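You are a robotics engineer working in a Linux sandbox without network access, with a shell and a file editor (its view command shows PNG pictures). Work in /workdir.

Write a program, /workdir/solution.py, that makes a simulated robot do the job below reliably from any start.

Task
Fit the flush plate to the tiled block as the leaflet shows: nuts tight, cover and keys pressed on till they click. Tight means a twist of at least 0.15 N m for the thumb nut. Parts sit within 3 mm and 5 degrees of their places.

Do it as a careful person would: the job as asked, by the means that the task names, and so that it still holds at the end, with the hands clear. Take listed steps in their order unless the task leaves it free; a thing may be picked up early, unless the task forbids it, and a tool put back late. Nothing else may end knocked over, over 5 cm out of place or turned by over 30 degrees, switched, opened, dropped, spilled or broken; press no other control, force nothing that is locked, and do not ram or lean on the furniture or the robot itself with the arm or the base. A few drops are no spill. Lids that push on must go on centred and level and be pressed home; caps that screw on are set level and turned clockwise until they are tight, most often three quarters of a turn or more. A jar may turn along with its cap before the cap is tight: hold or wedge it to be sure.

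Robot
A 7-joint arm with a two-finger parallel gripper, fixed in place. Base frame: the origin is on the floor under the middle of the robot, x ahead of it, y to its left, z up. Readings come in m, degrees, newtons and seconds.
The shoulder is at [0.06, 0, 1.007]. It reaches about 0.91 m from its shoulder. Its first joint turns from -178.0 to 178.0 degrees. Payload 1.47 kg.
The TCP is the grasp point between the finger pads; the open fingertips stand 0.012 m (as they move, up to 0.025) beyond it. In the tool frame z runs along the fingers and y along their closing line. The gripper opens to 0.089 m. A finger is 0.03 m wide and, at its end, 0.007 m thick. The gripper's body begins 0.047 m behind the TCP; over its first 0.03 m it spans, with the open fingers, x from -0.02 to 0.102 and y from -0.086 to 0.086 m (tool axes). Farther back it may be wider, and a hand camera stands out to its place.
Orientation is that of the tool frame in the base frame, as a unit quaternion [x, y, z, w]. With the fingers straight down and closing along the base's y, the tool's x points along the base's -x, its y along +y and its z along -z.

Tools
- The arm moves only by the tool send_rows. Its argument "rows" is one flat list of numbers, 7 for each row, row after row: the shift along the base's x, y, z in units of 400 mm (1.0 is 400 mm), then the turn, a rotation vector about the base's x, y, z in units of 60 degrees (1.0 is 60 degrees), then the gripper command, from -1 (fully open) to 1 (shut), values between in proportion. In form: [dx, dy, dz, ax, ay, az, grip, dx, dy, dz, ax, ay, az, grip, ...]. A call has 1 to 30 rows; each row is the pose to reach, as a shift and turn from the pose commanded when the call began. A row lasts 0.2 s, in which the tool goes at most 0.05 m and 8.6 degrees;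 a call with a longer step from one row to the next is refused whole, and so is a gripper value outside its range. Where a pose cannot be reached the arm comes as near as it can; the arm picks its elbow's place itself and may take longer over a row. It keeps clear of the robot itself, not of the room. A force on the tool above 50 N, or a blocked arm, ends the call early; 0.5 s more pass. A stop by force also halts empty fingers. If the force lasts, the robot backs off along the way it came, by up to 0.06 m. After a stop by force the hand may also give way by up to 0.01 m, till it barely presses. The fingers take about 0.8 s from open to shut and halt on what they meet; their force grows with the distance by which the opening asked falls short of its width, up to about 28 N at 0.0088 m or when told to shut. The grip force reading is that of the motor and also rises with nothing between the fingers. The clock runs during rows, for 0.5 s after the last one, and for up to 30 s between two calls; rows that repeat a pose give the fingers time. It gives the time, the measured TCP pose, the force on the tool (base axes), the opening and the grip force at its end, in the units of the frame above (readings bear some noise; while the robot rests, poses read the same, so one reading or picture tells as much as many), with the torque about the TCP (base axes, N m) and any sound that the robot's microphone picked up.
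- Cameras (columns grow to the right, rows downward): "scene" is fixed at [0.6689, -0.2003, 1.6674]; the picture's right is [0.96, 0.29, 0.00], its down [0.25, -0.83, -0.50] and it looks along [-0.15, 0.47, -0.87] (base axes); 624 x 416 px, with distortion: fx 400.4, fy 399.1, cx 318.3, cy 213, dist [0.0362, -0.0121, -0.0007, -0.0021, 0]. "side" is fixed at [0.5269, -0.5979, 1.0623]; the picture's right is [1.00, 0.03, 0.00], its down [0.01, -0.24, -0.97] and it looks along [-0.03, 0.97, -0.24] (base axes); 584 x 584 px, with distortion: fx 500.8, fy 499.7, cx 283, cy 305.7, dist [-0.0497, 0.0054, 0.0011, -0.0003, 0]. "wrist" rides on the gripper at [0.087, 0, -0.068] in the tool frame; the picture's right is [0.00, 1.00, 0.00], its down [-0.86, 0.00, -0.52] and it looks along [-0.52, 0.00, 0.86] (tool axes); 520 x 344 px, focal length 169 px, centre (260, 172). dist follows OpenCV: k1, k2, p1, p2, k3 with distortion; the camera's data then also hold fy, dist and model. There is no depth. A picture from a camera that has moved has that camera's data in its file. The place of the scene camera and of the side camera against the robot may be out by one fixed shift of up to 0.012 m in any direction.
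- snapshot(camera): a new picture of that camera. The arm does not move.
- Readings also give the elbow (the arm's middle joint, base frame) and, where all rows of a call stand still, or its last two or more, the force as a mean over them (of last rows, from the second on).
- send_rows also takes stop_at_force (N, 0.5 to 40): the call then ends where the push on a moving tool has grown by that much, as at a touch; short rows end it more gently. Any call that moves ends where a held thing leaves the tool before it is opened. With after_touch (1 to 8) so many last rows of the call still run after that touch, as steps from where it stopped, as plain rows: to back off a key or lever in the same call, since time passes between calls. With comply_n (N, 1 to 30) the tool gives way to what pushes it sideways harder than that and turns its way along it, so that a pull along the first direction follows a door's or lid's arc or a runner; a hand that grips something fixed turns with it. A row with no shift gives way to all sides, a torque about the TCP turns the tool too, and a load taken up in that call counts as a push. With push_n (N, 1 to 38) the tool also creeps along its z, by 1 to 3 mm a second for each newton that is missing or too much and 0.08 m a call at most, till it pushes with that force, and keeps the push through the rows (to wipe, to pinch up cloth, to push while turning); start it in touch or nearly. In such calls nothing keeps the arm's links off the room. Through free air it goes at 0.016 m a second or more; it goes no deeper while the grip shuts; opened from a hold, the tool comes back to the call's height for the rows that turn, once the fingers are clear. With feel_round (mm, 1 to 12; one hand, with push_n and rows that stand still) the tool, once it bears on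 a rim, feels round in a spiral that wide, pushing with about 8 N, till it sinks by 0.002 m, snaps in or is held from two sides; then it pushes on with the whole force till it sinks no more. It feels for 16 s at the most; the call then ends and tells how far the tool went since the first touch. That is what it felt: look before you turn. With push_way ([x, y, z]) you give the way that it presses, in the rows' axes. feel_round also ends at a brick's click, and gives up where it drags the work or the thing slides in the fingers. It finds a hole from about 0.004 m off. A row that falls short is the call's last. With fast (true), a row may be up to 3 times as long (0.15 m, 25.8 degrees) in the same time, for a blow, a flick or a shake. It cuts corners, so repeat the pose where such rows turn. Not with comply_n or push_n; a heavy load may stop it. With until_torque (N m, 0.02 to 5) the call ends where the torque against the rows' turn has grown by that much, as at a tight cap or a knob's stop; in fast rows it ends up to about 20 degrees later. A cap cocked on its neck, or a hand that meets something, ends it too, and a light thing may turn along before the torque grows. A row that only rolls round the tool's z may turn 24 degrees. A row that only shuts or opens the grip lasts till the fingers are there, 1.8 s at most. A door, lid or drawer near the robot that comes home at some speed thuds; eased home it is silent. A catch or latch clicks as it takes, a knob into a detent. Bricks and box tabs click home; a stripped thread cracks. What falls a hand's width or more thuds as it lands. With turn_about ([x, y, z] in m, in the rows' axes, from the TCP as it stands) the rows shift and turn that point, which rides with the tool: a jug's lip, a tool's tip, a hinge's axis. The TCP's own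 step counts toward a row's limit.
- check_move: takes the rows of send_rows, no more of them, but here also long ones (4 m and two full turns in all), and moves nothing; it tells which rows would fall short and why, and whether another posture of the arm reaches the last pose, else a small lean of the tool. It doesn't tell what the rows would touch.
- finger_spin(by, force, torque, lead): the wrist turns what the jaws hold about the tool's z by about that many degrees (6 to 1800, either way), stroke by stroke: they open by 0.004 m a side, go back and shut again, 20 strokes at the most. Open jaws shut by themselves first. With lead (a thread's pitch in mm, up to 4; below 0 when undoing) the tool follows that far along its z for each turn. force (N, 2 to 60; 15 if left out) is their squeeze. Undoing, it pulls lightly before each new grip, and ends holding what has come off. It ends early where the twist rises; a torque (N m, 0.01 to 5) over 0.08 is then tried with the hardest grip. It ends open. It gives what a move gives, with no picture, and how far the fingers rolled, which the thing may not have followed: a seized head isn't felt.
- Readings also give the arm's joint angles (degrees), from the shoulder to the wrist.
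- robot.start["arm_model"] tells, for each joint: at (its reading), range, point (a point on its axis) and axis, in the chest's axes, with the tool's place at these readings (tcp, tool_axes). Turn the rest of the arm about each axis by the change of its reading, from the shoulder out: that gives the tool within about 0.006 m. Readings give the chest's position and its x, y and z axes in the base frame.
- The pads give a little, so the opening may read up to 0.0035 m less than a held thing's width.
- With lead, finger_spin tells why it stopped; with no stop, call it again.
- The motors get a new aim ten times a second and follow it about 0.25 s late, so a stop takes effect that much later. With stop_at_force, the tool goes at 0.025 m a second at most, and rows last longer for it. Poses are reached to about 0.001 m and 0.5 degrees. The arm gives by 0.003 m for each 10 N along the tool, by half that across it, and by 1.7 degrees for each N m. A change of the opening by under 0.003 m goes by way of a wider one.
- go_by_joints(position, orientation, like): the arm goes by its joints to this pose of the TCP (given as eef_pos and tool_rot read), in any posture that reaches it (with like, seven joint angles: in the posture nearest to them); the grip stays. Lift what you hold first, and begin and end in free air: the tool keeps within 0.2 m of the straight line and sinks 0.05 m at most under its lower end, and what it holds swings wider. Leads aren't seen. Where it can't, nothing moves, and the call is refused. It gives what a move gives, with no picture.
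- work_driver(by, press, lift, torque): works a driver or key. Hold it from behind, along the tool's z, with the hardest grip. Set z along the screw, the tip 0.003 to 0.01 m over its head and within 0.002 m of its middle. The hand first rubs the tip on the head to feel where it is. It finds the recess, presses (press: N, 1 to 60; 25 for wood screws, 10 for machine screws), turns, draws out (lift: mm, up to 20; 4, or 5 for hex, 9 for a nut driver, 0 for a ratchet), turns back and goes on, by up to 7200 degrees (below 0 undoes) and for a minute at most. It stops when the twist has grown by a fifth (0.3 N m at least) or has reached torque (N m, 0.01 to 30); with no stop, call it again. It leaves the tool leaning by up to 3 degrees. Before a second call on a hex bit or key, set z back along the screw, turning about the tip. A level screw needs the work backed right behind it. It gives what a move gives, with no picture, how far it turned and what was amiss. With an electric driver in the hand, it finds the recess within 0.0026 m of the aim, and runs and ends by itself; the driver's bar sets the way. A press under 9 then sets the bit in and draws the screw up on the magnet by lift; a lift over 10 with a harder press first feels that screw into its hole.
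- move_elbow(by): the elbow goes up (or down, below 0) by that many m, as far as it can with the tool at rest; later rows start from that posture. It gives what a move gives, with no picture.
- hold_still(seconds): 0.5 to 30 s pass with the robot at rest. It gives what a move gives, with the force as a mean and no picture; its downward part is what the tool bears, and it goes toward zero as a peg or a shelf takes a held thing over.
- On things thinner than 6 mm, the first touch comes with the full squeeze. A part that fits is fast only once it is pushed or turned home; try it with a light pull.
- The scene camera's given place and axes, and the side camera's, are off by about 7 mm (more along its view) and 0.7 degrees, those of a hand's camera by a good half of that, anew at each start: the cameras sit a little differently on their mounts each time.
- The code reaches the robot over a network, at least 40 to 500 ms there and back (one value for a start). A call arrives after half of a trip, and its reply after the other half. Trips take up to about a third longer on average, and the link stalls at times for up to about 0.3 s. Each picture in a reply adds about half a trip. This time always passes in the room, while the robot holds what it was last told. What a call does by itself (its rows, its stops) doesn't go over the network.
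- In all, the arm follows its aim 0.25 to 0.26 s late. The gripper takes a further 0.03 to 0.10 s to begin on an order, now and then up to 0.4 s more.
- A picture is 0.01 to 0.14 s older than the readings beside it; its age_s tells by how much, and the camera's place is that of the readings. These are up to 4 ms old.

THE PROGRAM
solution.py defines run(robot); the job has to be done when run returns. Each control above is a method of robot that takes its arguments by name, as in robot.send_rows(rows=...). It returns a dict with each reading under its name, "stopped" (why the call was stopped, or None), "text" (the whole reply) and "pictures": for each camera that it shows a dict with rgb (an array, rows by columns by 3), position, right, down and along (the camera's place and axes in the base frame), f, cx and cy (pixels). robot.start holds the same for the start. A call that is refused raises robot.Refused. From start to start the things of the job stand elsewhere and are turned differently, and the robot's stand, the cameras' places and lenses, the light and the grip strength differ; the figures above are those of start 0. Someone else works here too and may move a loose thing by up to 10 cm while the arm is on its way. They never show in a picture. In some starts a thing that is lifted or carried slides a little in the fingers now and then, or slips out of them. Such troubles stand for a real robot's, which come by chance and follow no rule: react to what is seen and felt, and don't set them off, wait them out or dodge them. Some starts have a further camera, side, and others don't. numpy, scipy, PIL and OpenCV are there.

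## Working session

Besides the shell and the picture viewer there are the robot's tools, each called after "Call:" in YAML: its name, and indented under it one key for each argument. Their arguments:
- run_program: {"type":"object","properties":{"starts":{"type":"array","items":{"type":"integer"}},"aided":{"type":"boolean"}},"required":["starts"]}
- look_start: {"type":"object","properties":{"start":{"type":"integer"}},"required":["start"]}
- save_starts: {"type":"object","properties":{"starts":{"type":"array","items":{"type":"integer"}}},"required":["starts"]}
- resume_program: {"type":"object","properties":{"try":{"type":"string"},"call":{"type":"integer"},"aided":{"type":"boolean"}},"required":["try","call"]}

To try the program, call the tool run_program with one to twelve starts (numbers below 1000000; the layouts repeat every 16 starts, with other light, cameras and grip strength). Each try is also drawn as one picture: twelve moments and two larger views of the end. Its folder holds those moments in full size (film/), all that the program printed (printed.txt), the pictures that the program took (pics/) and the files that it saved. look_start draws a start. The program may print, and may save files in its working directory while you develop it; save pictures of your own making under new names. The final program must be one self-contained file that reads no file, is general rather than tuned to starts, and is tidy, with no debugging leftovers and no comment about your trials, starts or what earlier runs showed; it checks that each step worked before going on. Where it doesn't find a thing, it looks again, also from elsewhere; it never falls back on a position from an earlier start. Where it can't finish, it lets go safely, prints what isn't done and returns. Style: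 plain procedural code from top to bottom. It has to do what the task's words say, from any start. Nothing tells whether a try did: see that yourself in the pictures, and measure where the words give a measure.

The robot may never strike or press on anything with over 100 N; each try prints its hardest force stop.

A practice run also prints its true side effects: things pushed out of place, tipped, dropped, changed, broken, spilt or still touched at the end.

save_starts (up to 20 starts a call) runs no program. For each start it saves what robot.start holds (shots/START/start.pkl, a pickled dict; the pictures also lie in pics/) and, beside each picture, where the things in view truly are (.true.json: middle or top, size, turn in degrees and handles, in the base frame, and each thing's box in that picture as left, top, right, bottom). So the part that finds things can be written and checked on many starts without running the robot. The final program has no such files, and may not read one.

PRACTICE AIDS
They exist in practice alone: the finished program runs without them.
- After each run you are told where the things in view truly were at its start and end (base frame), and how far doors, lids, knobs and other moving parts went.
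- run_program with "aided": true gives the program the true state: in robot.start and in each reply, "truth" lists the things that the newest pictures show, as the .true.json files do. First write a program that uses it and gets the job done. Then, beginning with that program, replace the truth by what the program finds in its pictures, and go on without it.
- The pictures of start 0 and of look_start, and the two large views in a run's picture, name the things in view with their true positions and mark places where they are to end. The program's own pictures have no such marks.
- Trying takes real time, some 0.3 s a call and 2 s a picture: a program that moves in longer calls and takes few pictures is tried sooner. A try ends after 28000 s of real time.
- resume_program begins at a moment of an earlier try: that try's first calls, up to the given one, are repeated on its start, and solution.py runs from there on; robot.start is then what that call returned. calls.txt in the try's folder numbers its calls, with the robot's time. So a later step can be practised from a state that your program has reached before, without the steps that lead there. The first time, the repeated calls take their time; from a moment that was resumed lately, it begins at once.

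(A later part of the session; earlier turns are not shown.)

Call:
run_program:
  starts: [16,17,18,19]
  aided: true

```text
start 16: the program ran to its end; ended at 545 s after 303 calls; force stops 2, the hardest at 56 N; side effects: none; picture: runs/022_start16/film.png
truly, at the start (base frame, m): rocker middle [0.312, 0.517, 0.754], turned -143.0 degrees; push rod middle [0.778, 0.007, 0.747], turned -49.0 degrees; rocker middle [0.314, 0.367, 0.748], turned -150.0 degrees; push rod middle [0.7, -0.053, 0.747], turned -172.0 degrees; guide plate middle [0.177, 0.606, 0.754], turned -48.0 degrees; mounting frame middle [0.322, 0.659, 0.753], turned -48.0 degrees; thumb nut middle [0.839, 0.133, 0.745], turned -125.0 degrees; thumb nut middle [0.478, 0.161, 0.745], turned -78.0 degrees; cover plate middle [0.728, 0.233, 0.758], turned -45.0 degrees; large flush key middle [0.413, 0.263, 0.748], turned -126.0 degrees; small flush key middle [0.664, 0.067, 0.754], turned 81.0 degrees; rocker board middle [0.276, 0.618, 0.744], turned -48.0 degrees; tiled block middle [0.491, 0.414, 0.769], turned -45.0 degrees
truly, at the end (base frame, m): rocker middle [0.512, 0.407, 0.768], turned -46.0 degrees; push rod middle [0.778, 0.007, 0.747], turned -49.0 degrees; rocker middle [0.476, 0.447, 0.768], turned -48.0 degrees; push rod middle [0.7, -0.053, 0.747], turned -172.0 degrees; guide plate middle [0.487, 0.42, 0.789], turned -48.0 degrees; mounting frame middle [0.486, 0.421, 0.793], turned 132.0 degrees; thumb nut middle [0.839, 0.133, 0.745], turned -125.0 degrees; thumb nut middle [0.431, 0.481, 0.795], turned -83.0 degrees; cover plate middle [0.728, 0.233, 0.758], turned -45.0 degrees; large flush key middle [0.413, 0.263, 0.748], turned -126.0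 degrees; small flush key middle [0.664, 0.067, 0.754], turned 81.0 degrees; tiled block middle [0.486, 0.42, 0.769], turned -48.0 degrees; rocker board middle [0.276, 0.618, 0.744], turned -48.0 degrees; flush plate leaflet middle [0.676, 0.655, 0.873], turned -48.0 degrees; key board middle [0.686, 0.191, 0.758], turned -45.0 degrees
FAILED step 4 run_path>.Trouble: the arm did not get where it was sent (stopped in row 4: the held thing left the tool; the commanded pose is now the measured one)

start 17: the program ran to its end; ended at 192 s after 86 calls; force stops 0; side effects: none; picture: runs/022_start17/film.png
truly, at the start (base frame, m): rocker middle [0.319, 0.096, 0.748], turned -179.0 degrees; push rod middle [0.381, -0.4, 0.753], turned -8.0 degrees; rocker middle [0.349, -0.029, 0.748], turned -7.0 degrees; push rod middle [0.297, -0.569, 0.747], turned -79.0 degrees; guide plate middle [0.393, 0.24, 0.754], turned -88.0 degrees; mounting frame middle [0.538, 0.187, 0.753], turned -88.0 degrees; thumb nut middle [0.297, -0.365, 0.745], turned 27.0 degrees; thumb nut middle [0.377, -0.359, 0.751], turned 20.0 degrees; cover plate middle [0.53, -0.4, 0.758], turned -90.0 degrees; large flush key middle [0.334, -0.196, 0.748], turned -35.0 degrees; small flush key middle [0.546, -0.594, 0.748], turned -113.0 degrees; tiled block middle [0.49, -0.105, 0.769], turned -90.0 degrees; key board middle [0.47, -0.4, 0.758], turned -90.0 degrees; flush plate leaflet middle [0.79, -0.159, 0.873], turned -95.0 degrees; rocker board middle [0.476, 0.185, 0.744], turned -88.0 degrees
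truly, at the end (base frame, m): rocker middle [0.319, 0.096, 0.748], turned -179.0 degrees; push rod middle [0.381, -0.4, 0.753], turned -8.0 degrees; rocker middle [0.501, -0.079, 0.768], turned -90.0 degrees; push rod middle [0.297, -0.569, 0.747], turned -79.0 degrees; guide plate middle [0.393, 0.24, 0.754], turned -88.0 degrees; mounting frame middle [0.538, 0.187, 0.753], turned -88.0 degrees; thumb nut middle [0.297, -0.365, 0.745], turned 27.0 degrees; thumb nut middle [0.377, -0.359, 0.751], turned 20.0 degrees; cover plate middle [0.53, -0.4, 0.758], turned -90.0 degrees; large flush key middle [0.334, -0.196, 0.748], turned -35.0 degrees; small flush key middle [0.546, -0.594, 0.748], turned -113.0 degrees; rocker board middle [0.476, 0.185, 0.744], turned -88.0 degrees; tiled block middle [0.49, -0.105, 0.769], turned -90.0 degrees
FAILED step 1 1
    ~~~~~~~~^^^^^^^^^
  File "solution.py", line 1191, in fit_part
    raise Trouble(reason)
<run_path>.Trouble: there is no way to grip the rocker

start 18: the program ran to its end; ended at 696 s after 328 calls; force stops 0; side effects: none; picture: runs/022_start18/film.png
truly, at the start (base frame, m): rocker middle [0.145, 0.494, 0.748], turned 10.0 degrees; push rod middle [0.593, 0.12, 0.753], turned 169.0 degrees; rocker middle [0.272, 0.431, 0.748], turned 86.0 degrees; push rod middle [0.494, 0.122, 0.747], turned 115.0 degrees; guide plate middle [0.117, 0.645, 0.754], turned -45.0 degrees; mounting frame middle [0.259, 0.704, 0.753], turned -45.0 degrees; thumb nut middle [0.398, 0.234, 0.745], turned 176.0 degrees; thumb nut middle [0.57, 0.084, 0.745], turned -67.0 degrees; cover plate middle [0.693, 0.269, 0.758], turned -45.0 degrees; large flush key middle [0.528, 0.228, 0.754],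 turned -45.0 degrees; small flush key middle [0.582, 0.175, 0.754], turned -45.0 degrees; rocker board middle [0.215, 0.66, 0.744], turned -45.0 degrees
truly, at the end (base frame, m): rocker middle [0.483, 0.438, 0.768], turned -45.0 degrees; push rod middle [0.593, 0.12, 0.753], turned 169.0 degrees; rocker middle [0.445, 0.475, 0.768], turned -45.0 degrees; push rod middle [0.494, 0.122, 0.747], turned 115.0 degrees; guide plate middle [0.456, 0.449, 0.789], turned -45.0 degrees; mounting frame middle [0.11, 0.541, 0.754], turned -105.0 degrees; thumb nut middle [0.398, 0.234, 0.745], turned 176.0 degrees; thumb nut middle [0.57, 0.084, 0.745], turned -67.0 degrees; cover plate middle [0.693, 0.269, 0.758], turned -45.0 degrees; large flush key middle [0.528, 0.228, 0.754], turned -45.0 degrees; small flush key middle [0.582, 0.175, 0.754], turned -45.0 degrees; rocker board middle [0.215, 0.66, 0.744], turned -45.0 degrees; fingertip towel middle [0.155, 0.948, 0.763], its own corners [[0.206, 0.976, 0.743], [0.236, 0.884, 0.743], [0.181, 0.848, 0.743], [0.186, 1.028, 0.743]], 27% lying open; tiled block middle [0.456, 0.449, 0.769], turned -45.0 degrees
FAILED step 3 "step"] += 1
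    ~~~~~~~~^^^^^^^^^
  File "solution.py", line 1191, in fit_part
    raise Trouble(reason)
<run_path>.Trouble: the frame was not found

start 19: the program ran to its end; ended at 1180 s after 541 calls; force stops 1, the hardest at 51 N; side effects: none; picture: runs/022_start19/film.png
truly, at the start (base frame, m): rocker middle [0.264, 0.457, 0.754], turned 128.0 degrees; push rod middle [0.71, 0.008, 0.747], turned -40.0 degrees; rocker middle [0.306, 0.333, 0.748], turned -91.0 degrees; push rod middle [0.777, 0.004, 0.747], turned 149.0 degrees; guide plate middle [0.161, 0.602, 0.754], turned -47.0 degrees; mounting frame middle [0.305, 0.658, 0.753], turned -47.0 degrees; thumb nut middle [0.442, 0.188, 0.745], turned -89.0 degrees; thumb nut middle [0.565, 0.074, 0.745], turned -118.0 degrees; cover plate middle [0.728, 0.233, 0.758], turned -45.0 degrees; large flush key middle [0.564, 0.193, 0.754], turned -45.0 degrees; small flush key middle [0.624, 0.109, 0.754], turned 87.0 degrees; rocker board middle [0.259, 0.615, 0.744], turned -47.0 degrees; tiled block middle [0.491, 0.414, 0.769], turned -45.0 degrees
truly, at the end (base frame, m): rocker middle [0.517, 0.403, 0.768], turned -45.0 degrees; push rod middle [0.71, 0.008, 0.747], turned -40.0 degrees; rocker middle [0.481, 0.44, 0.768], turned -45.0 degrees; push rod middle [0.777, 0.004, 0.747], turned 149.0 degrees; guide plate middle [0.491, 0.415, 0.789], turned -45.0 degrees; mounting frame middle [0.492, 0.414, 0.793], turned 135.0 degrees; thumb nut middle [0.433, 0.472, 0.798], turned 29.0 degrees; thumb nut middle [0.248, 0.481, 0.751], turned -140.0 degrees; cover plate middle [0.728, 0.233, 0.758], turned -45.0 degrees; large flush key middle [0.564, 0.193, 0.754], turned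 -45.0 degrees; small flush key middle [0.624, 0.109, 0.754], turned 87.0 degrees; rocker board middle [0.259, 0.615, 0.744], turned -47.0 degrees; tiled block middle [0.491, 0.414, 0.769], turned -45.0 degrees; fingertip towel middle [0.191, 0.913, 0.763], its own corners [[0.241, 0.941, 0.743], [0.272, 0.849, 0.743], [0.216, 0.812, 0.743], [0.222, 0.992, 0.743]], 27% lying open
FAILED step 4 1
    ~~~~~~~~^^^^^^^^^
  File "solution.py", line 1191, in fit_part
    raise Trouble(reason)
<run_path>.Trouble: the nut does not go into its place
```

```bash
cd /workdir; ls; ls dev; ls runs | tail -20; wc -l dev/p*.py
```

```text
dev
pics
runs
shots
solution.py
start0
cal0.pkl
cal1.pkl
dbg.py
dv.py
fitdev.py
m1.py
m2.py
m3.py
mk.py
p1_geometry.py
p2_models.py
p3_vision.py
p4_motion.py
p5_find.py
p6_parts.py
p7_plan.py
p8_work.py
t1.py
t10.py
t2.py
t3.py
t4.py
t5.py
t6.py
t7.py
t8.py
t9.py
v.py
x1.py
x2.py
x3.py
x4.py
x5.py
x6.py
xlib.py
009_start30
009_start31
010_start18
010_start30
011_start18
012_start16
012_start18
013_start16
014_start16
015_start16
016_start16
017_start16
018_start16
019_start16
020_start16
021_start18
022_start16
022_start17
022_start18
022_start19
   86 dev/p1_geometry.py
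   99 dev/p2_models.py
  208 dev/p3_vision.py
  179 dev/p4_motion.py
   54 dev/p5_find.py
  128 dev/p6_parts.py
  166 dev/p7_plan.py
  282 dev/p8_work.py
 1202 total
```

```bash
cd /workdir/dev; cat p1_geometry.py p2_models.py p4_motion.py
```

```text
"""Fits the flush plate to the tiled block, step by step as the leaflet shows.

Lengths are in mm, angles in degrees, and poses are 4 x 4 matrices. The block's frame has its
origin in the middle of the tiles, x to the right and y to the back. A part's frame has its
origin in the middle of its top face; a rod's lies in its head, with y toward the tip.
"""
import functools
import itertools
import re

import cv2
import numpy as np
from scipy.spatial.transform import Rotation

state = {}


class Trouble(Exception):
    """A step did not go as planned."""


# ---------------------------------------------------------------- geometry

def pose(x=0.0, y=0.0, z=0.0, yaw=0.0, pitch=0.0, roll=0.0):
    T = np.eye(4)
    T[:3, :3] = Rotation.from_euler("ZYX", [yaw, pitch, roll], degrees=True).as_matrix()
    T[:3, 3] = x, y, z
    return T


def nudge(step):
    """The pose of a small step: three shifts and a rotation vector."""
    T = np.eye(4)
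    T[:3, :3] = Rotation.from_rotvec(step[3:6], degrees=True).as_matrix()
    T[:3, 3] = step[:3]
    return T


def inv(T):
    return np.linalg.inv(T)


def apply(T, points):
    return np.asarray(points, float) @ T[:3, :3].T + T[:3, 3]


def shifted(T, x=0.0, y=0.0, z=0.0):
    """The pose T moved along the base's axes."""
    T = T.copy()
    T[:3, 3] += x, y, z
    return T


def unit(v):
    return v / np.maximum(np.linalg.norm(v, axis=-1, keepdims=True), 1e-9)


def wrap(angle):
    return (angle + 180.0) % 360.0 - 180.0


def heading(v):
    return np.degrees(np.arctan2(v[1], v[0]))


def lean(T):
    """How far the z axis of T is from upright."""
    return np.degrees(np.arccos(np.clip(T[2, 2], -1, 1)))


def gap(A, B):
    """Distance and angle between two poses."""
    turn = Rotation.from_matrix(A[:3, :3].T @ B[:3, :3]).magnitude()
    return np.linalg.norm(A[:3, 3] - B[:3, 3]), np.degrees(turn)


def hand(position, yaw, pitch=0.0, roll=0.0):
    """A tool pose with the fingers down and the camera toward yaw; pitch lifts the camera."""
    return pose(*position, yaw, -pitch, 180.0 + roll)


def hand_angles(T):
    yaw, pitch, roll = Rotation.from_matrix(T[:3, :3]).as_euler("ZYX", degrees=True)
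    return np.array([yaw, -pitch, wrap(roll - 180.0)])


# ---------------------------------------------------------------- shapes of the things
# An outline is a list of samples: point, direction, and +1 or -1 where the side to the left of
# the direction (seen from above) is the brighter or the darker one, 0 where either may be.

def line(a, b, sign, spacing=3.0):
    a, b = np.array(a, float), np.array(b, float)
    length = np.linalg.norm(b - a)
    t = np.linspace(1.8, length - 1.8, max(2, int(length / spacing)))[:, None]
    way = np.tile((b - a) / length, (len(t), 1))
    return np.c_[a + t * way, way, np.full(len(t), sign)]


def polygon(corners, z, sign, spacing):
    return np.vstack([line((*corners[i - 1], z), (*corners[i], z), sign, spacing) for i in range(len(corners))])


def rectangle(x0, x1, y0, y1, z, sign, spacing=3.0):
    return polygon([(x0, y0), (x1, y0), (x1, y1), (x0, y1)], z, sign, spacing)


def ring(x, y, z, radius, sign, count=16):
    a = np.arange(count) * 2 * np.pi / count
    return np.c_[x + radius * np.cos(a), y + radius * np.sin(a), np.full(count, z),
                 -np.sin(a), np.cos(a), np.zeros(count), np.full(count, sign)]


def key_outline(half_width, dot):
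    return np.vstack([rectangle(-half_width, half_width, -31.5, 31.5, 0, 0), ring(0, 0, 0, dot, -1, 32)])


def cylinder(axis, *sections):
    """Points round a body of revolution; each section is a place on the axis and a radius."""
    circles = [ring(0, 0, place, radius, 0, 24)[:, :3] for place, radius in sections]
    return np.roll(np.vstack(circles), axis + 1, axis=1)


ROD = [cylinder(1, (-7, 7), (7, 7)), cylinder(1, (7, 3), (31, 3), (35, 1.8))]
NUT = [cylinder(2, (-11, 12), (0, 12))]
OUTLINES = {
    "block": np.vstack([rectangle(-67.5, 67.5, -51.5, 51.5, 0, -1, 5), rectangle(-130, 130, -97, 97, 0, 0, 10)]
                       + [ring(x, -85, 0, 5.9, 0) for x in (-26, 26)]
                       + [rectangle(x - 7, x + 7, -17, -11, -26, 1, 2) for x in (-26, 26)]),
    "rocker": np.vstack([rectangle(-8, 8, -29.5, 29.5, 0, 1, 2.5), ring(0, -10.5, 0, 5, -1, 24)]),
    "guide plate": np.vstack([rectangle(-67, 67, -51, 51, 0, 1, 5)] + [ring(x, 0, 0, 3.5, -1) for x in (-26, 26)]),
    "frame": np.vstack([rectangle(-105.6, 105.6, -68, 68, 0, 0, 7), line((58, 36, 0), (58, -36, 0), 0, 5),
                        line((-58, -36, 0), (-58, 36, 0), 0, 5)] + [ring(x, 0, 0, 3.5, -1) for x in (-82, 82)]),
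    "nut": np.vstack([ring(0, 0, 0, 12, 0, 32), ring(0, 0, 0, 3.2, -1)]),
    "red rod": polygon([(-7, -8), (7, -8), (7, 8), (3, 9), (3, 35), (-3, 35), (-3, 9), (-7, 8)], 0, 1, 2),
    "cover": np.vstack([rectangle(-110.2, 110.2, -72.5, 72.5, 0, 1, 8), rectangle(-55.3, -2.7, -32.6, 32.6, 0, -1, 5),
                        rectangle(8.9, 47.5, -32.6, 32.6, 0, -1, 5)]),
    "large key": key_outline(24.9, 10.1),
    "small key": key_outline(17.9, 7.25),
    "board": rectangle(-131, 131, -138.5, 138.5, 0, -1, 8),
    "holder": np.vstack([rectangle(-33, 33, -11, 11, 0, 0)] + [ring(x, 0, 0, 4, -1) for x in (-20, 20)]),
}
OUTLINES["blue rod"] = OUTLINES["red rod"]

# How high a thing's origin is over what it lies on, and after which turn it looks the same.
HEIGHTS = {"board": 9, "holder": 30, "cover": 23.8, "frame": 4, "guide plate": 4.8, "rocker": 16, "nut": 11,
           "red rod": 7, "blue rod": 7, "large key": 16, "small key": 16}
SYMMETRY = {"rocker": 360, "guide plate": 180, "frame": 180, "nut": 1, "red rod": 360, "blue rod": 360, "cover": 360,
            "large key": 180, "small key": 180, "board": 180, "holder": 180}
# The room that a thing takes up, as boxes: from and to in x, in y and in z.
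BOXES = {
    "block": [(-130, -62, -97, 97, -46, 0), (62, 130, -97, 97, -46, 0), (-62, 62, -97, -46, -46, 0),
              (-62, 62, 46, 97, -46, 0), (-62, 62, -46, 46, -46, -26), (-41, 41, 20, 40, -46, -10),
              (-85, -79, -3, 3, 0, 13), (79, 85, -3, 3, 0, 13)],
    "board": [(-135, 135, -142.5, 142.5, -9, -3.2), (-135, -131, -142.5, 142.5, -9, 0), (131, 135, -142.5, 142.5, -9, 0),
              (-135, 135, -142.5, -138.5, -9, 0), (-135, 135, 138.5, 142.5, -9, 0)],
    "holder": [(-33, 33, -11, 11, -30, 0)],
    "rocker": [(-8, 8, -29.5, 29.5, -16, 0), (-15, 15, 16.5, 22.5, -11, -5)],
    "guide plate": [(-67, 67, -51, 51, -4.8, 0), (-5, 5, -20, 20, 0, 11)],
    "frame": [(-105.6, 105.6, -68, 68, -4, 0), (-50, 50, -55, -43, 0, 11), (-50, 50, 43, 55, 0, 11)],
    "nut": [(-11, 11, -11, 11, -11, 0)],
    "red rod": [(-7, 7, -7, 7, -7, 7), (-3, 3, 7, 35, -3, 3)],
    "cover": [(-110, -55, -72.5, 72.5, -23.8, 0), (47, 110, -72.5, 72.5, -23.8, 0), (-2.8, 9, -33, 33, -23.8, 0),
              (-55, 47, -72.5, -32.5, -23.8, 0), (-55, 47, 32.5, 72.5, -23.8, 0)],
    "large key": [(-25.5, 25.5, -32, 32, -16, 0)],
    "small key": [(-18.5, 18.5, -32, 32, -16, 0)],
}
BOXES["blue rod"] = BOXES["red rod"]
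SMALL = ("nut", "red rod", "blue rod")

# The leaflet's steps, each with the part's place from left to right on the block.
STEPS = [("rocker", -26), ("rocker", 26), ("guide plate", 0), ("frame", 0), ("nut", -82), ("nut", 82),
         ("red rod", -26), ("blue rod", 26), ("cover", 0), ("large key", -29), ("small key", 28.2)]
# What each part is lined up with, and its y and z when fitted.
SEATS = {"rocker": ("block", 10.5, -10), "guide plate": ("block", 0, -0.2), "frame": ("block", 0, 4), "nut": ("block", 0, 15),
         "red rod": ("guide plate", 0, 7), "blue rod": ("guide plate", 0, 7), "cover": ("frame", 0, 23.8),
         "large key": ("cover", 0, 30), "small key": ("cover", 0, 30)}
# How high over its goal a part may first touch, and from how high it is surely on its way in.
ENTRIES = {"rocker": (16, 5), "guide plate": (5, 2), "frame": (13, 2.5), "nut": (3, 1.2), "red rod": (12, 2), "blue rod": (12, 2),
           "cover": (15, 2), "large key": (10, 2.5), "small key": (10, 2.5)}
NUT_TORQUE = 0.25
TABLE_HEIGHT = 740.0
BLOCK_HEIGHT = 46.0
BOARD_HEIGHT = 5.8


# ---------------------------------------------------------------- moving the arm

SHOULDER = np.array([60.0, 0.0, 1007.0])
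FULL_OPENING = 89.0


def listen(reply):
    """Keeps track of the snaps and pops of the parts that click on."""
    state["sounds"] += re.findall("snap|click|pop|crack", str(reply.get("heard")))


def note(reply, asked=None):
    """Keeps the readings of a reply, and an estimate of the pose that the arm is told to hold."""
    tool = np.eye(4)
    tool[:3, :3] = Rotation.from_quat(reply["tool_rot"]).as_matrix()
    tool[:3, 3] = 1000 * np.array(reply["eef_pos"]) + np.mean(state["offsets"], 0)
    force = np.array(reply.get("mean force", reply["force"]), float)
    aim = tool.copy()
    if np.linalg.norm(force) > 3:
        aim[:3, 3] -= 0.15 * (force + tool[:3, 2] * (force @ tool[:3, 2]))
    if asked is not None and gap(asked, aim)[0] < 2 and gap(asked, aim)[1] < 0.6:
        aim = shifted(asked, *(0.4 * (aim[:3, 3] - asked[:3, 3])))
    listen(reply)
    state.update(reply=reply, tool=tool, aim=aim, force=force, opening=1000 * reply["width"])
    return reply


def rows_for(path):
    grip = float(np.clip(1 - 2 * state["grip"] / FULL_OPENING, -1, 1))
    aim = state["aim"]
    return [float(value) for T in path
            for value in (*(T[:3, 3] - aim[:3, 3]) / 400,
                          *Rotation.from_matrix(T[:3, :3] @ aim[:3, :3].T).as_rotvec(degrees=True) / 60, grip)]


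def send(path, **options):
    return note(state["robot"].send_rows(rows=rows_for(path), **options), path[-1])


def azimuth(position):
    return heading(np.asarray(position)[:2] - SHOULDER[:2])


def path_through(waypoints, stride=45.0, turn=8.0, start=None):
    """Small steps through the waypoints. The camera never swings past the side facing the robot."""
    path, here = [], state["aim"] if start is None else start
    for there in waypoints:
        a, b = hand_angles(here), hand_angles(there)
        outward = azimuth(here[:3, 3]), azimuth(there[:3, 3])
        direct = wrap(b[0] - a[0])
        around = wrap(b[0] - outward[1]) - wrap(a[0] - outward[0]) + wrap(outward[1] - outward[0])
        change = np.array([direct if abs(direct) < 20 else around, b[1] - a[1], b[2] - a[2]])
        angle = np.hypot(abs(change[0]) + abs(change[2]), change[1])
        count = max(1, int(np.ceil(max(gap(here, there)[0] / stride, angle / turn))))
        for t in np.arange(1, count + 1) / count:
            path.append(hand(here[:3, 3] + t * (there[:3, 3] - here[:3, 3]), *(a + t * change)))
        here = there
    return path


def go(*waypoints, within=12.0, stride=45.0):
    """Moves through free air to the last waypoint, and corrects till the tool is that close to it."""
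    path = path_through(waypoints, stride)
    for first in range(0, len(path), 30):
        rows = path[first:first + 30]
        reply = send(rows)
        distance, angle = gap(state["tool"], rows[-1])
        if reply["stopped"] or distance > 15 or angle > 4:
            raise Trouble("the arm did not get where it was sent (%s)" % (reply["stopped"] or "out of reach"))
    for _ in range(4):
        if gap(state["tool"], path[-1])[0] > within:
            send([shifted(path[-1], *(state["aim"][:3, 3] - state["tool"][:3, 3]))])


def feel_to(T, force, **options):
    """Moves in short steps toward T; tells whether a touch of that force ended the move."""
    return bool(send(path_through([T], 4.0)[:30], stop_at_force=force, **options)["stopped"])


def set_opening(opening):
    state["grip"] = opening
    send([state["aim"]])


def snapshot():
    """A wrist picture. Its camera data also tell the steady offset of the readings from it."""
    reply = state["robot"].snapshot(camera="wrist")
    listen(reply)
    view = make_view(reply["pictures"]["wrist"], state["opening"])
    state["offsets"].append(view["tool"][:3, 3] - 1000 * np.array(state["reply"]["eef_pos"]))
    return view


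def camera_on(target, distance, yaw, pitch):
    """The tool pose at which the wrist camera looks at target from that distance."""
    T = hand((0, 0, 0), yaw, pitch)
    return shifted(T, *(np.asarray(target)[:3] - apply(T @ MOUNT, (0, 0, distance))))


def arm_at(joints):
    """The tool's pose at these joint angles, with a point on each joint's axis and the axis."""
    model = state["arm"]
    T, points, axes = state["chest"], [], []
    for angle, at, point, axis in zip(joints, model["at"], 1000 * np.array(model["point"]), np.array(model["axis"])):
        points.append(apply(T, point))
        axes.append(T[:3, :3] @ axis)
        turn = np.eye(4)
        turn[:3, :3] = cv2.Rodrigues(np.radians(angle - at) * axis)[0]
        turn[:3, 3] = point - turn[:3, :3] @ point
        T = T @ turn
    tool = np.eye(4)
    tool[:3] = np.c_[np.array(model["tool_axes"]).T, 1000 * np.array(model["tcp"])]
    return T @ tool, np.array(points), np.array(axes)


def solve_joints(T, joints):
    """Joint angles near the given ones that reach T with the third joint kept, or None."""
    moving = [0, 1, 3, 4, 5, 6]
    for _ in range(20):
        tool, points, axes = arm_at(joints)
        error = np.r_[(T[:3, 3] - tool[:3, 3]) / 300, cv2.Rodrigues(T[:3, :3] @ tool[:3, :3].T)[0].ravel()]
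        if np.linalg.norm(error) < 0.004:
            return joints
        slope = np.c_[np.cross(axes, tool[:3, 3] - points) / 300, axes][moving].T
        step = np.degrees(np.linalg.solve(slope.T @ slope + 1e-3 * np.eye(6), slope.T @ error))
        joints[moving] += step * min(1, 25 / abs(step).max())
    return None


def posture_for(T):
    """Joint angles with the elbow up and the wrist unwound that reach T with room to spare, or None."""
    outward = azimuth(T[:3, 3])
    low, high = np.array(state["arm"]["range"]).T
    for bend in (50.0, -40.0):
        joints = solve_joints(T, np.array([outward, 25, 0, 110, 0, bend, -wrap(hand_angles(T)[0] - outward)]))
        if joints is not None and (joints > low + 15).all() and (joints < high - 15).all() and abs(joints[4]) < 80:
            wrist = arm_at(joints)[1][5]
            if 190 < np.linalg.norm(wrist - SHOULDER) < 642 and wrist[2] > TABLE_HEIGHT + 85:
                return joints
    return None


def pose_over(target, distance):
    """A pose within reach from which the wrist camera looks down on target."""
    for pitch, outward in itertools.product((31, 15, 0, 45, -15), (0, -60, 60, -120)):
        T = camera_on(target, distance, azimuth(target), pitch)
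        T = shifted(T, *(outward * unit(target[:2] - SHOULDER[:2])), target[2] + distance - (T @ MOUNT)[2, 3])
        if posture_for(T) is not None:
            return T
    raise Trouble("a place is out of the camera's reach")


def go_by_joints(T, like):
    position = (T[:3, 3] - np.mean(state["offsets"], 0)) / 1000
    reply = note(state["robot"].go_by_joints(position=position.tolist(), like=[float(angle) for angle in like],
                                             orientation=Rotation.from_matrix(T[:3, :3]).as_quat().tolist()), T)
    if reply["stopped"]:
        raise Trouble("the arm was stopped (%s)" % reply["stopped"])


def go_upright(T):
    """Goes by the joints to a pose high over the table, in the posture with the elbow up."""
    like = posture_for(T)
    go_by_joints(T, state["reply"]["joint angles"] if like is None else like)


def go_exactly(T):
    """A last short move through free air, which the joints make more exactly than rows do."""
    for _ in range(3):
        go_by_joints(T, state["reply"]["joint angles"])
        if np.linalg.norm((state["tool"] - T)[:2, 3]) < 0.4:
            break


def push(force, seconds=1.0, **options):
    """Presses straight down with that force."""
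    send([state["aim"]] * round(5 * seconds), push_n=force, push_way=[0, 0, -1], **options)
```

```bash
cd /workdir/dev; cat p3_vision.py p5_find.py p6_parts.py
```

```text
# ---------------------------------------------------------------- pictures

MOUNT = np.array([[0, -0.8559, -0.5171, 86.6], [1, 0, 0, 0], [0, -0.5171, 0.8559, -67.8], [0, 0, 0, 1.0]])


def finger_length(opening):
    """How far the fingertips stand beyond the TCP."""
    return np.sqrt(55.0 ** 2 - (opening / 2 - 9.0) ** 2) - 30.0


def make_view(picture, opening=None):
    """A picture with its camera's data; for the wrist camera, give the fingers' opening."""
    camera = np.eye(4)
    camera[:3] = np.c_[picture["right"], picture["down"], picture["along"], 1000 * np.array(picture["position"])]
    view = {"rgb": picture["rgb"].astype(np.float32), "camera": camera, "dist": picture.get("dist"),
            "focal": np.array([picture["f"], picture.get("fy", picture["f"])]),
            "centre": np.array([picture["cx"], picture["cy"]]) - 0.5,
            "free": np.ones(picture["rgb"].shape[:2], np.uint8)}
    if opening is not None:
        view["tool"] = camera @ inv(MOUNT)
        view["camera"] = view["tool"] @ state["mount"]
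        mask_hand(view, opening)
    view["free"] = cv2.erode(view["free"], np.ones((5, 5), np.uint8), borderValue=0)
    return view


def mask_hand(view, opening):
    tip = finger_length(opening)
    pieces = [[(x, side * (opening / 2 + y), tip - s) for x in (-15.5, 15.5) for y, s in profile]
              for side in (-1, 1)
              for profile in (((0, 0), (8, 0), (0, 40), (13, 40)), ((0, 40), (20, 40), (36, 58), (36, 70), (0, 70)))]
    pieces.append([(x, y, z) for x in (-30, 28) for y in (-90, 90) for z in (-43, -60)])
    margin = 0 if state["calibrated"] else 18
    for piece in pieces:
        hull = cv2.convexHull(project(view, apply(view["tool"], piece)).round().astype(np.int32))
        cv2.fillConvexPoly(view["free"], hull, 0)
        cv2.polylines(view["free"], [hull], True, 0, margin + 1)


def project(view, points):
    local = apply(inv(view["camera"]), points)
    ahead = local[..., 2:] > 5
    xy = np.clip(local[..., :2] / np.where(ahead, local[..., 2:], 1), -20, 20)
    if view["dist"] is not None:
        k1, k2, p1, p2, k3 = view["dist"]
        x, y = xy[..., 0], xy[..., 1]
        r2 = np.minimum(x * x + y * y, 1.5)
        gain = 1 + k1 * r2 + k2 * r2 ** 2 + k3 * r2 ** 3
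        xy = np.stack([x * gain + 2 * p1 * x * y + p2 * (r2 + 2 * x * x),
                       y * gain + p1 * (r2 + 2 * y * y) + 2 * p2 * x * y], -1)
    return np.where(ahead, view["centre"] + view["focal"] * xy, -1000.0)


def sample(image, pixels, how=cv2.INTER_CUBIC):
    """The image's values at an array of pixel positions; zero outside it."""
    grid = pixels.reshape(len(pixels), -1, 2).astype(np.float32)
    return cv2.remap(image, grid, None, how).reshape(pixels.shape[:-1] + image.shape[2:])


def visible(view, pixels):
    return sample(view["free"], pixels, cv2.INTER_NEAREST) > 0


def flatten(view, plane, reach, step):
    """The picture as seen from straight above a plane, with its points and what is visible."""
    xs, ys = (np.arange(-r, r + step / 2, step) for r in reach)
    points = np.stack(np.broadcast_arrays(xs[None], ys[:, None], 0.0), -1)
    pixels = project(view, apply(plane, points))
    return sample(view["rgb"], pixels), points, visible(view, pixels)


def search_outline(view, outline, plane, reach, step, angles, count):
    """The poses in a plane where an outline best follows the picture's edges, with their scores."""
    flat, points, seen = flatten(view, plane, reach, step)
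    flat = cv2.GaussianBlur(np.log(np.maximum(flat, 0) + 20), (0, 0), 1.0)
    slope = cv2.Sobel(flat, cv2.CV_32F, 1, 0) + 1j * cv2.Sobel(flat, cv2.CV_32F, 0, 1)
    field = (slope ** 2).mean(2)
    field = field / (abs(field) + 0.04) * cv2.erode(seen.astype(np.uint8), np.ones((5, 5), np.uint8))
    half = int(np.linalg.norm(outline[:, :2], axis=1).max() / step) + 2
    best, best_angle = np.full(seen.shape, -1.0), np.zeros(seen.shape)
    for angle in angles:
        turn = np.exp(1j * np.radians(angle))
        at = (outline[:, 0] + 1j * outline[:, 1]) * turn / step
        kernel = np.zeros((2 * half + 1, 2 * half + 1), np.complex64)
        np.add.at(kernel, (half + at.imag.round().astype(int), half + at.real.round().astype(int)),
                  -((outline[:, 3] + 1j * outline[:, 4]) * turn) ** 2 / len(outline))
        score = sum(cv2.filter2D(np.ascontiguousarray(part(field), np.float32), -1, np.ascontiguousarray(part(kernel)),
                                 borderType=cv2.BORDER_CONSTANT) for part in (np.real, np.imag))
        best_angle[score > best] = angle
        best = np.maximum(best, score)
    found = []
    for _ in range(count):
        row, column = np.unravel_index(best.argmax(), best.shape)
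        found.append((best[row, column], plane @ pose(*points[row, column], best_angle[row, column])))
        cv2.circle(best, (int(column), int(row)), int(12 / step) + 1, -1.0, -1)
    return found


def find_edges(view, T, outline, radius):
    """For each sample, the picture's edge within radius pixels: found?, where, and its normal."""
    pixels = project(view, apply(T, outline[:, :3]))
    along = unit(project(view, apply(T, outline[:, :3] + 0.1 * outline[:, 3:6])) - pixels)
    normal = np.c_[-along[:, 1], along[:, 0]]
    offsets = np.arange(-radius - 1.5, radius + 1.6, 0.25)
    grid = (pixels[:, None, None] + offsets[:, None, None] * normal[:, None, None]
            + np.array([-0.8, 0, 0.8])[:, None] * along[:, None, None])
    profile = cv2.GaussianBlur(sample(view["rgb"], grid).mean(2), (11, 1), 2.0)
    slope = 4 * np.gradient(profile, axis=1)
    strength = np.where(outline[:, 6:] == 0, np.linalg.norm(slope, axis=2) / 1.7, -outline[:, 6:] * slope.mean(2))
    peaks = np.zeros(strength.shape, bool)
    peaks[:, 5:-5] = (strength[:, 5:-5] >= strength[:, 4:-6]) & (strength[:, 5:-5] >= strength[:, 6:-4])
    best = (peaks * strength / (1 + 0.5 * (offsets / radius) ** 2)).argmax(1).clip(1, len(offsets) - 2)
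    rows = np.arange(len(outline))
    before, at, after = (strength[rows, best + k] for k in (-1, 0, 1))
    shift = offsets[best] + 0.125 * (before - after) / np.minimum(before - 2 * at + after, -1e-6)
    seen = visible(view, pixels)
    return seen, seen & peaks[rows, best] & (at > 2.5), pixels + shift[:, None] * normal, normal


def fit_outline(views, outline, start, slack, radii=(4, 2.5, 1.5, 1.5), axes=None, mount=0):
    """Fits a pose to the edges in the views; gives it and the share of the outline that matches.

    slack tells how far the pose may be from start along and about the given axes. With mount,
    the wrist camera's seat on the hand is fitted too. outline may depend on the view and pose.
    """
    axes = start if axes is None else axes
    spread = np.r_[slack, 0.3, [5 * mount] * 3, [0.5 * mount] * 3]
    free = np.flatnonzero(spread)
    x = np.zeros(13)
    seat = state["mount"]

    def place(x):
        if mount:
            for view in views:
                view["camera"] = view["tool"] @ seat @ nudge(x[7:])
        return axes @ nudge(x) @ inv(axes) @ start

    def misfit(x):
        T = place(x)
        return np.concatenate([((project(view, apply(T, edge[:, :3])) - pixels) * normal).sum(1) + x[6] * edge[:, 6]
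                               for view, edge, pixels, normal in matches])

    for radius in radii:
        T, matches, in_sight, total = place(x), [], 0, 0
        for view in views:
            edge = outline(view, T) if callable(outline) else outline
            seen, ok, pixels, normal = find_edges(view, T, edge, radius)
            matches.append((view, edge[ok], pixels[ok], normal[ok]))
            in_sight, total = in_sight + seen.sum(), total + len(edge)
        error = misfit(x)
        if len(error) < 8:
            return start, 0.0
        slope = np.stack([(misfit(x + 0.01 * np.eye(13)[i]) - error) / 0.01 for i in free], 1)
        step = np.zeros(len(free))
        for scale in np.geomspace(radius, max(0.3, radius / 5), 6):
            weight = 1 / (1 + ((error + slope @ step) / scale) ** 2) / (2 * scale) ** 2
            step = -np.linalg.solve(slope.T * weight @ slope + np.diag(spread[free] ** -2.0),
                                    slope.T * weight @ error + x[free] / spread[free] ** 2)
        x[free] += step
    if mount:
        state["mount"] = seat @ nudge(x[7:])
    return place(x), (abs(misfit(x)) < 0.7).sum() / max(in_sight, 0.35 * total)


def silhouette(view, T, solids, sign):
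    """The outline of convex solids as this view shows them."""
    hulls, samples = [], []
    for points in solids:
        pixels = project(view, apply(T, points)).astype(np.float32)
        order = cv2.convexHull(pixels, clockwise=True, returnPoints=False).ravel()
        hulls.append(pixels[order])
        for a, b in zip(points[order], np.roll(points[order], -1, 0)):
            count = max(1, int(np.linalg.norm(b - a) / 2))
            samples += [(*(a + (b - a) * (k + 0.5) / count), *unit(b - a), sign, len(hulls)) for k in range(count)]
    samples = np.array(samples)
    bare = [all(cv2.pointPolygonTest(hull, tuple(pixel), True) < -0.5 for i, hull in enumerate(hulls, 1) if i != own)
            for pixel, own in zip(project(view, apply(T, samples[:, :3])).tolist(), samples[:, 7])]
    return samples[bare, :7]


def tinted(view, kind):
    """For a rod, the view with only the rod's own colour left bright."""
    if not kind.endswith("rod"):
        return view
    rgb = view["rgb"] * (state["grey"].mean() / state["grey"]).astype(np.float32)
    red, green, blue = np.moveaxis(rgb / (rgb.sum(2, keepdims=True) + 20), 2, 0)
    tint = red - 1.35 * green if kind == "red rod" else 1.5 * (blue - 0.53 * (red + green))
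    return dict(view, rgb=np.dstack([np.clip(600 * tint, 0, 70)] * 3))


def fit_thing(views, kind, start, slack, radii=(4, 2.5, 1.5, 1.5), axes=None):
    outline = OUTLINES[kind]
    if kind == "nut":
        outline = lambda view, T: np.vstack([silhouette(view, T, NUT, -1), ring(0, 0, 0, 3.2, 0)])
    if kind.endswith("rod"):
        start, _ = fit_outline([tinted(view, kind) for view in views], lambda view, T: silhouette(view, T, ROD, 1),
                               start, slack, radii[:-1], axes)
        outline, radii = lambda view, T: silhouette(view, T, ROD, 0), (1.5, 1.5)
    return fit_outline(views, outline, start, slack, radii, axes)


def colour_at(view, T, points):
    """The median colour at those of the points that are in sight."""
    pixels = project(view, apply(T, points))
    seen = visible(view, pixels)
    return np.median(sample(view["rgb"], pixels)[seen], 0) + 1 if seen.any() else np.full(3, np.nan)


# ---------------------------------------------------------------- finding the block and the parts

def block_candidates(view, plane, reach, step):
    top = OUTLINES["block"][OUTLINES["block"][:, 2] == 0]
    return search_outline(view, top, plane, reach, step, range(0, 180, 3), 3)


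def confirm_block(guess):
    """Looks down on a likely place of the block; gives its pose and the view if it is there."""
    go_upright(pose_over(guess[:3, 3], 270))
    view = snapshot()
    for _, T in block_candidates(view, pose(*guess[:3, 3]), (260, 260), 2.5):
        for turned in (T, T @ pose(yaw=180)):
            T, quality = fit_outline([view], OUTLINES["block"], turned, (8, 8, 8, 0, 0, 3), (5, 3, 2, 1.5))
            red, blue = (colour_at(view, T, ring(x, -85, 0, 2, 0)[:, :3]) for x in (-26, 26))
            if quality > 0.45 and red[0] / red[2] > 1.8 * blue[0] / blue[2]:
                return T, view
    return None


def find_block():
    """Tries the places that the first pictures suggest, then looks all round the robot."""
    plane = pose(350, 0, TABLE_HEIGHT + BLOCK_HEIGHT)
    views = [make_view(picture, state["opening"] if name == "wrist" else None)
             for name, picture in state["robot"].start["pictures"].items()]
    for direction in (None, 0, 50, -50, 100, -100):
        if direction is not None:
            go_upright(pose_over(apply(pose(*SHOULDER, direction), (500, 0, -250)), 400))
            views = [snapshot()]
        guesses = sorted((found for view in views for found in block_candidates(view, plane, (700, 900), 4)),
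                         key=lambda found: -found[0])
        for _, guess in [g for g in guesses if 250 < np.linalg.norm(g[1][:2, 3] - SHOULDER[:2]) < 760][:2]:
            found = confirm_block(guess)
            if found:
                return found
    raise Trouble("the tiled block was not found")


def measure_block():
    """Finds the block, and from several views of it the wrist camera's true seat on the hand."""
    block, first = find_block()
    outward = azimuth(block[:3, 3])
    views = [first]
    for x, distance, yaw, pitch in ((-70, 160, 0, 31), (70, 160, 0, 31), (0, 160, -75, 0), (0, 170, 0, -12), (0, 160, 75, 0)):
        go(camera_on(apply(block, (x, -10, 0)), distance, outward + yaw, pitch))
        views.append(snapshot())
    block, quality = fit_outline(views, OUTLINES["block"], block, (8, 8, 8, 0, 0, 3), (10, 8, 6, 4, 3, 2, 1.5, 1.5), mount=1)
    if quality < 0.55:
        raise Trouble("the views of the block do not agree")
    grey = np.mean([colour_at(view, block, rectangle(-110, 110, -68, 75, 0, 0, 10)[:, :3]) for view in views], 0)
    state.update(block=block, calibrated=True, table=block[2, 3] - BLOCK_HEIGHT, grey=grey)
    return quality


def poses_of(kind):
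    return [thing["pose"] for thing in state["things"] if thing["kind"] == kind and thing["pose"] is not None]


def floor_at(position, kind):
    """The height of what a thing of this kind lies on at this place."""
    larger = list(HEIGHTS)[:min(list(HEIGHTS).index(kind), 5)]
    supports = [(state["block"], "block")][:len(larger)] + [(T, other) for other in larger for T in poses_of(other)]
    tops = [state["table"]]
    for T, other in supports:
        x, y, _ = apply(inv(T), position)
        tops += [T[2, 3] + top for x0, x1, y0, y1, _, top in BOXES[other]
                 if x0 < x < x1 and y0 < y < y1 and min(x1 - x0, y1 - y0) > 21]
    return max(tops)


def looks_like(view, kind, T):
    """Whether the colours at this pose are those of that kind of thing."""
    def colour(points):
        return colour_at(view, T, points[:, :3]) / state["grey"]

    if kind.endswith("rod"):
        inside = np.vstack([ring(0, 0, 0, 2, 0, 6), line((0, 9, 0), (0, 30, 0), 0)])[:, :3]
        around = rectangle(-14, 14, -14, 42, 0, 0)[:, :3]
        view = tinted(view, kind)
        return colour_at(view, T, inside)[0] > 35 and colour_at(view, T, around)[0] < 15
    if kind == "nut":
        top, around = colour(ring(0, 0, 0, 7.5, 0)), colour(ring(0, 0, -5, 21, 0))
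        return top.max() < 1.35 * top.min() and top.mean() < 1.6 and abs(around - top).max() > 0.12
    if kind == "rocker" or kind.endswith("key"):
        y = -10.5 if kind == "rocker" else 0
        body, dot = colour(line((0, 14, 0), (0, 28, 0), 0)), colour(ring(0, y, 0, 2, 0))
        return body.max() < 1.35 * body.min() and body.mean() > 1.1 and dot.mean() < 0.9 * body.mean()
    if kind == "board":
        felt = colour(rectangle(-126, 126, -133, 133, -3, 0, 10))
        return felt[1] > 1.1 * felt[0]
    if kind == "holder":
        top = colour(rectangle(-12, 12, -6, 6, 0, 0))
        return top[0] > 1.12 * top[2]
    return True


def spot(view, kind, middle, reach, floor):
    """Things of this kind that lie within reach of middle in the view, each with its merit."""
    size = np.linalg.norm(OUTLINES[kind][:, :2], axis=1).max()
    step = max(1.5, reach / 140, size / 45)
    plane = pose(*middle[:2], floor + HEIGHTS[kind])
    angles = np.arange(0, SYMMETRY[kind], min(10, 150 * step / size))
    found, eye = [], view["camera"][:3, 3]
    for score, T in search_outline(tinted(view, kind), OUTLINES[kind], plane, (reach + size,) * 2, step, angles, 4):
        if score < 0.4:
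            break
        T[:3, 3] += (T[:3, 3] - eye) * (floor_at(T[:3, 3], kind) + HEIGHTS[kind] - T[2, 3]) / (T[2, 3] - eye[2])
        fits = [fit_thing([view], kind, start, (4, 4, 0.3, 0, 0, 0 if kind == "nut" else 6), axes=pose(*T[:3, 3]))
                for start in ([T, T @ pose(yaw=180)] if kind in ("cover", "rocker") else [T])]
        T, quality = max(fits, key=lambda fit: fit[1])
        if score + quality > 1.3 and looks_like(view, kind, T):
            found.append(((score + quality) / 2, T))
    return found


def assign(things, found):
    """Gives each of the things one of the poses found, the best first, that no twin of it has."""
    for thing in things:
        thing["pose"] = None
    for thing in things:
        taken = poses_of(thing["kind"])
        apart = 200 if thing["kind"] == "board" else 14
        free = [one for one in found if all(gap(one[1], T)[0] > apart for T in taken)]
        if free:
            thing["pose"] = max(free, key=lambda one: one[0])[1]


def straighten_arm():
    """Brings the elbow and the wrist back to their middle if they have strayed far from it."""
    joints = state["reply"]["joint angles"]
    if abs(joints[2]) > 35 or abs(joints[4]) > 55:
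        here = state["aim"]
        go(shifted(here, z=max(1, state["table"] + 160 - lowest(here))))
        go_upright(pose_over(np.r_[(here @ MOUNT)[:2, 3], state["table"]], 300))


def look_down(place, height):
    """A picture from that height over the table, with the hand empty."""
    T = pose_over(np.r_[place[:2], state["table"]], height)
    state["grip"] = FULL_OPENING
    for _ in range(2):
        straighten_arm()
        if gap(state["aim"], T)[0] > 15:
            travel(T)
    return snapshot()


def survey(places):
    """Looks down on these places of the table and finds all that is not yet fitted."""
    views = []
    for x, y in places:
        middle = apply(state["block"], (x, y, -BLOCK_HEIGHT))
        views.append((look_down(middle, 280), middle))
    for kind in HEIGHTS:
        things = [thing for thing in state["things"] if thing["kind"] == kind and not thing["fitted"]]
        if things:
            assign(things, [one for view, middle in views for one in spot(view, kind, middle, 280, state["table"] + 3)])


def locate(thing):
    """Looks down on the thing, and all over the table if it is not there; gives the view."""
    kind = thing["kind"]
    for places in (None, SURVEY, SECOND_SURVEY):
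        if places:
            survey(places)
        for _ in range(2):
            if thing["pose"] is None:
                break
            before = thing["pose"]
            middle = before[:3, 3]
            view = look_down(middle, 225)
            found = spot(view, kind, middle, 130, floor_at(middle, kind))
            T, quality = fit_thing([view], kind, before, (1, 1, 0.3, 0.3, 0.3, 1), (2, 1.5, 1.5))
            if quality > 0.75 and looks_like(view, kind, T):
                found.append((1.0, T))
            assign([thing], [(merit - gap(T, before)[0] / 400, T) for merit, T in found])
            trace("locate", kind, thing["pose"], len(found), quality)
            if thing["pose"] is not None and gap(thing["pose"], before)[0] < 40:
                return view
    raise Trouble("the %s was not found" % kind)
```

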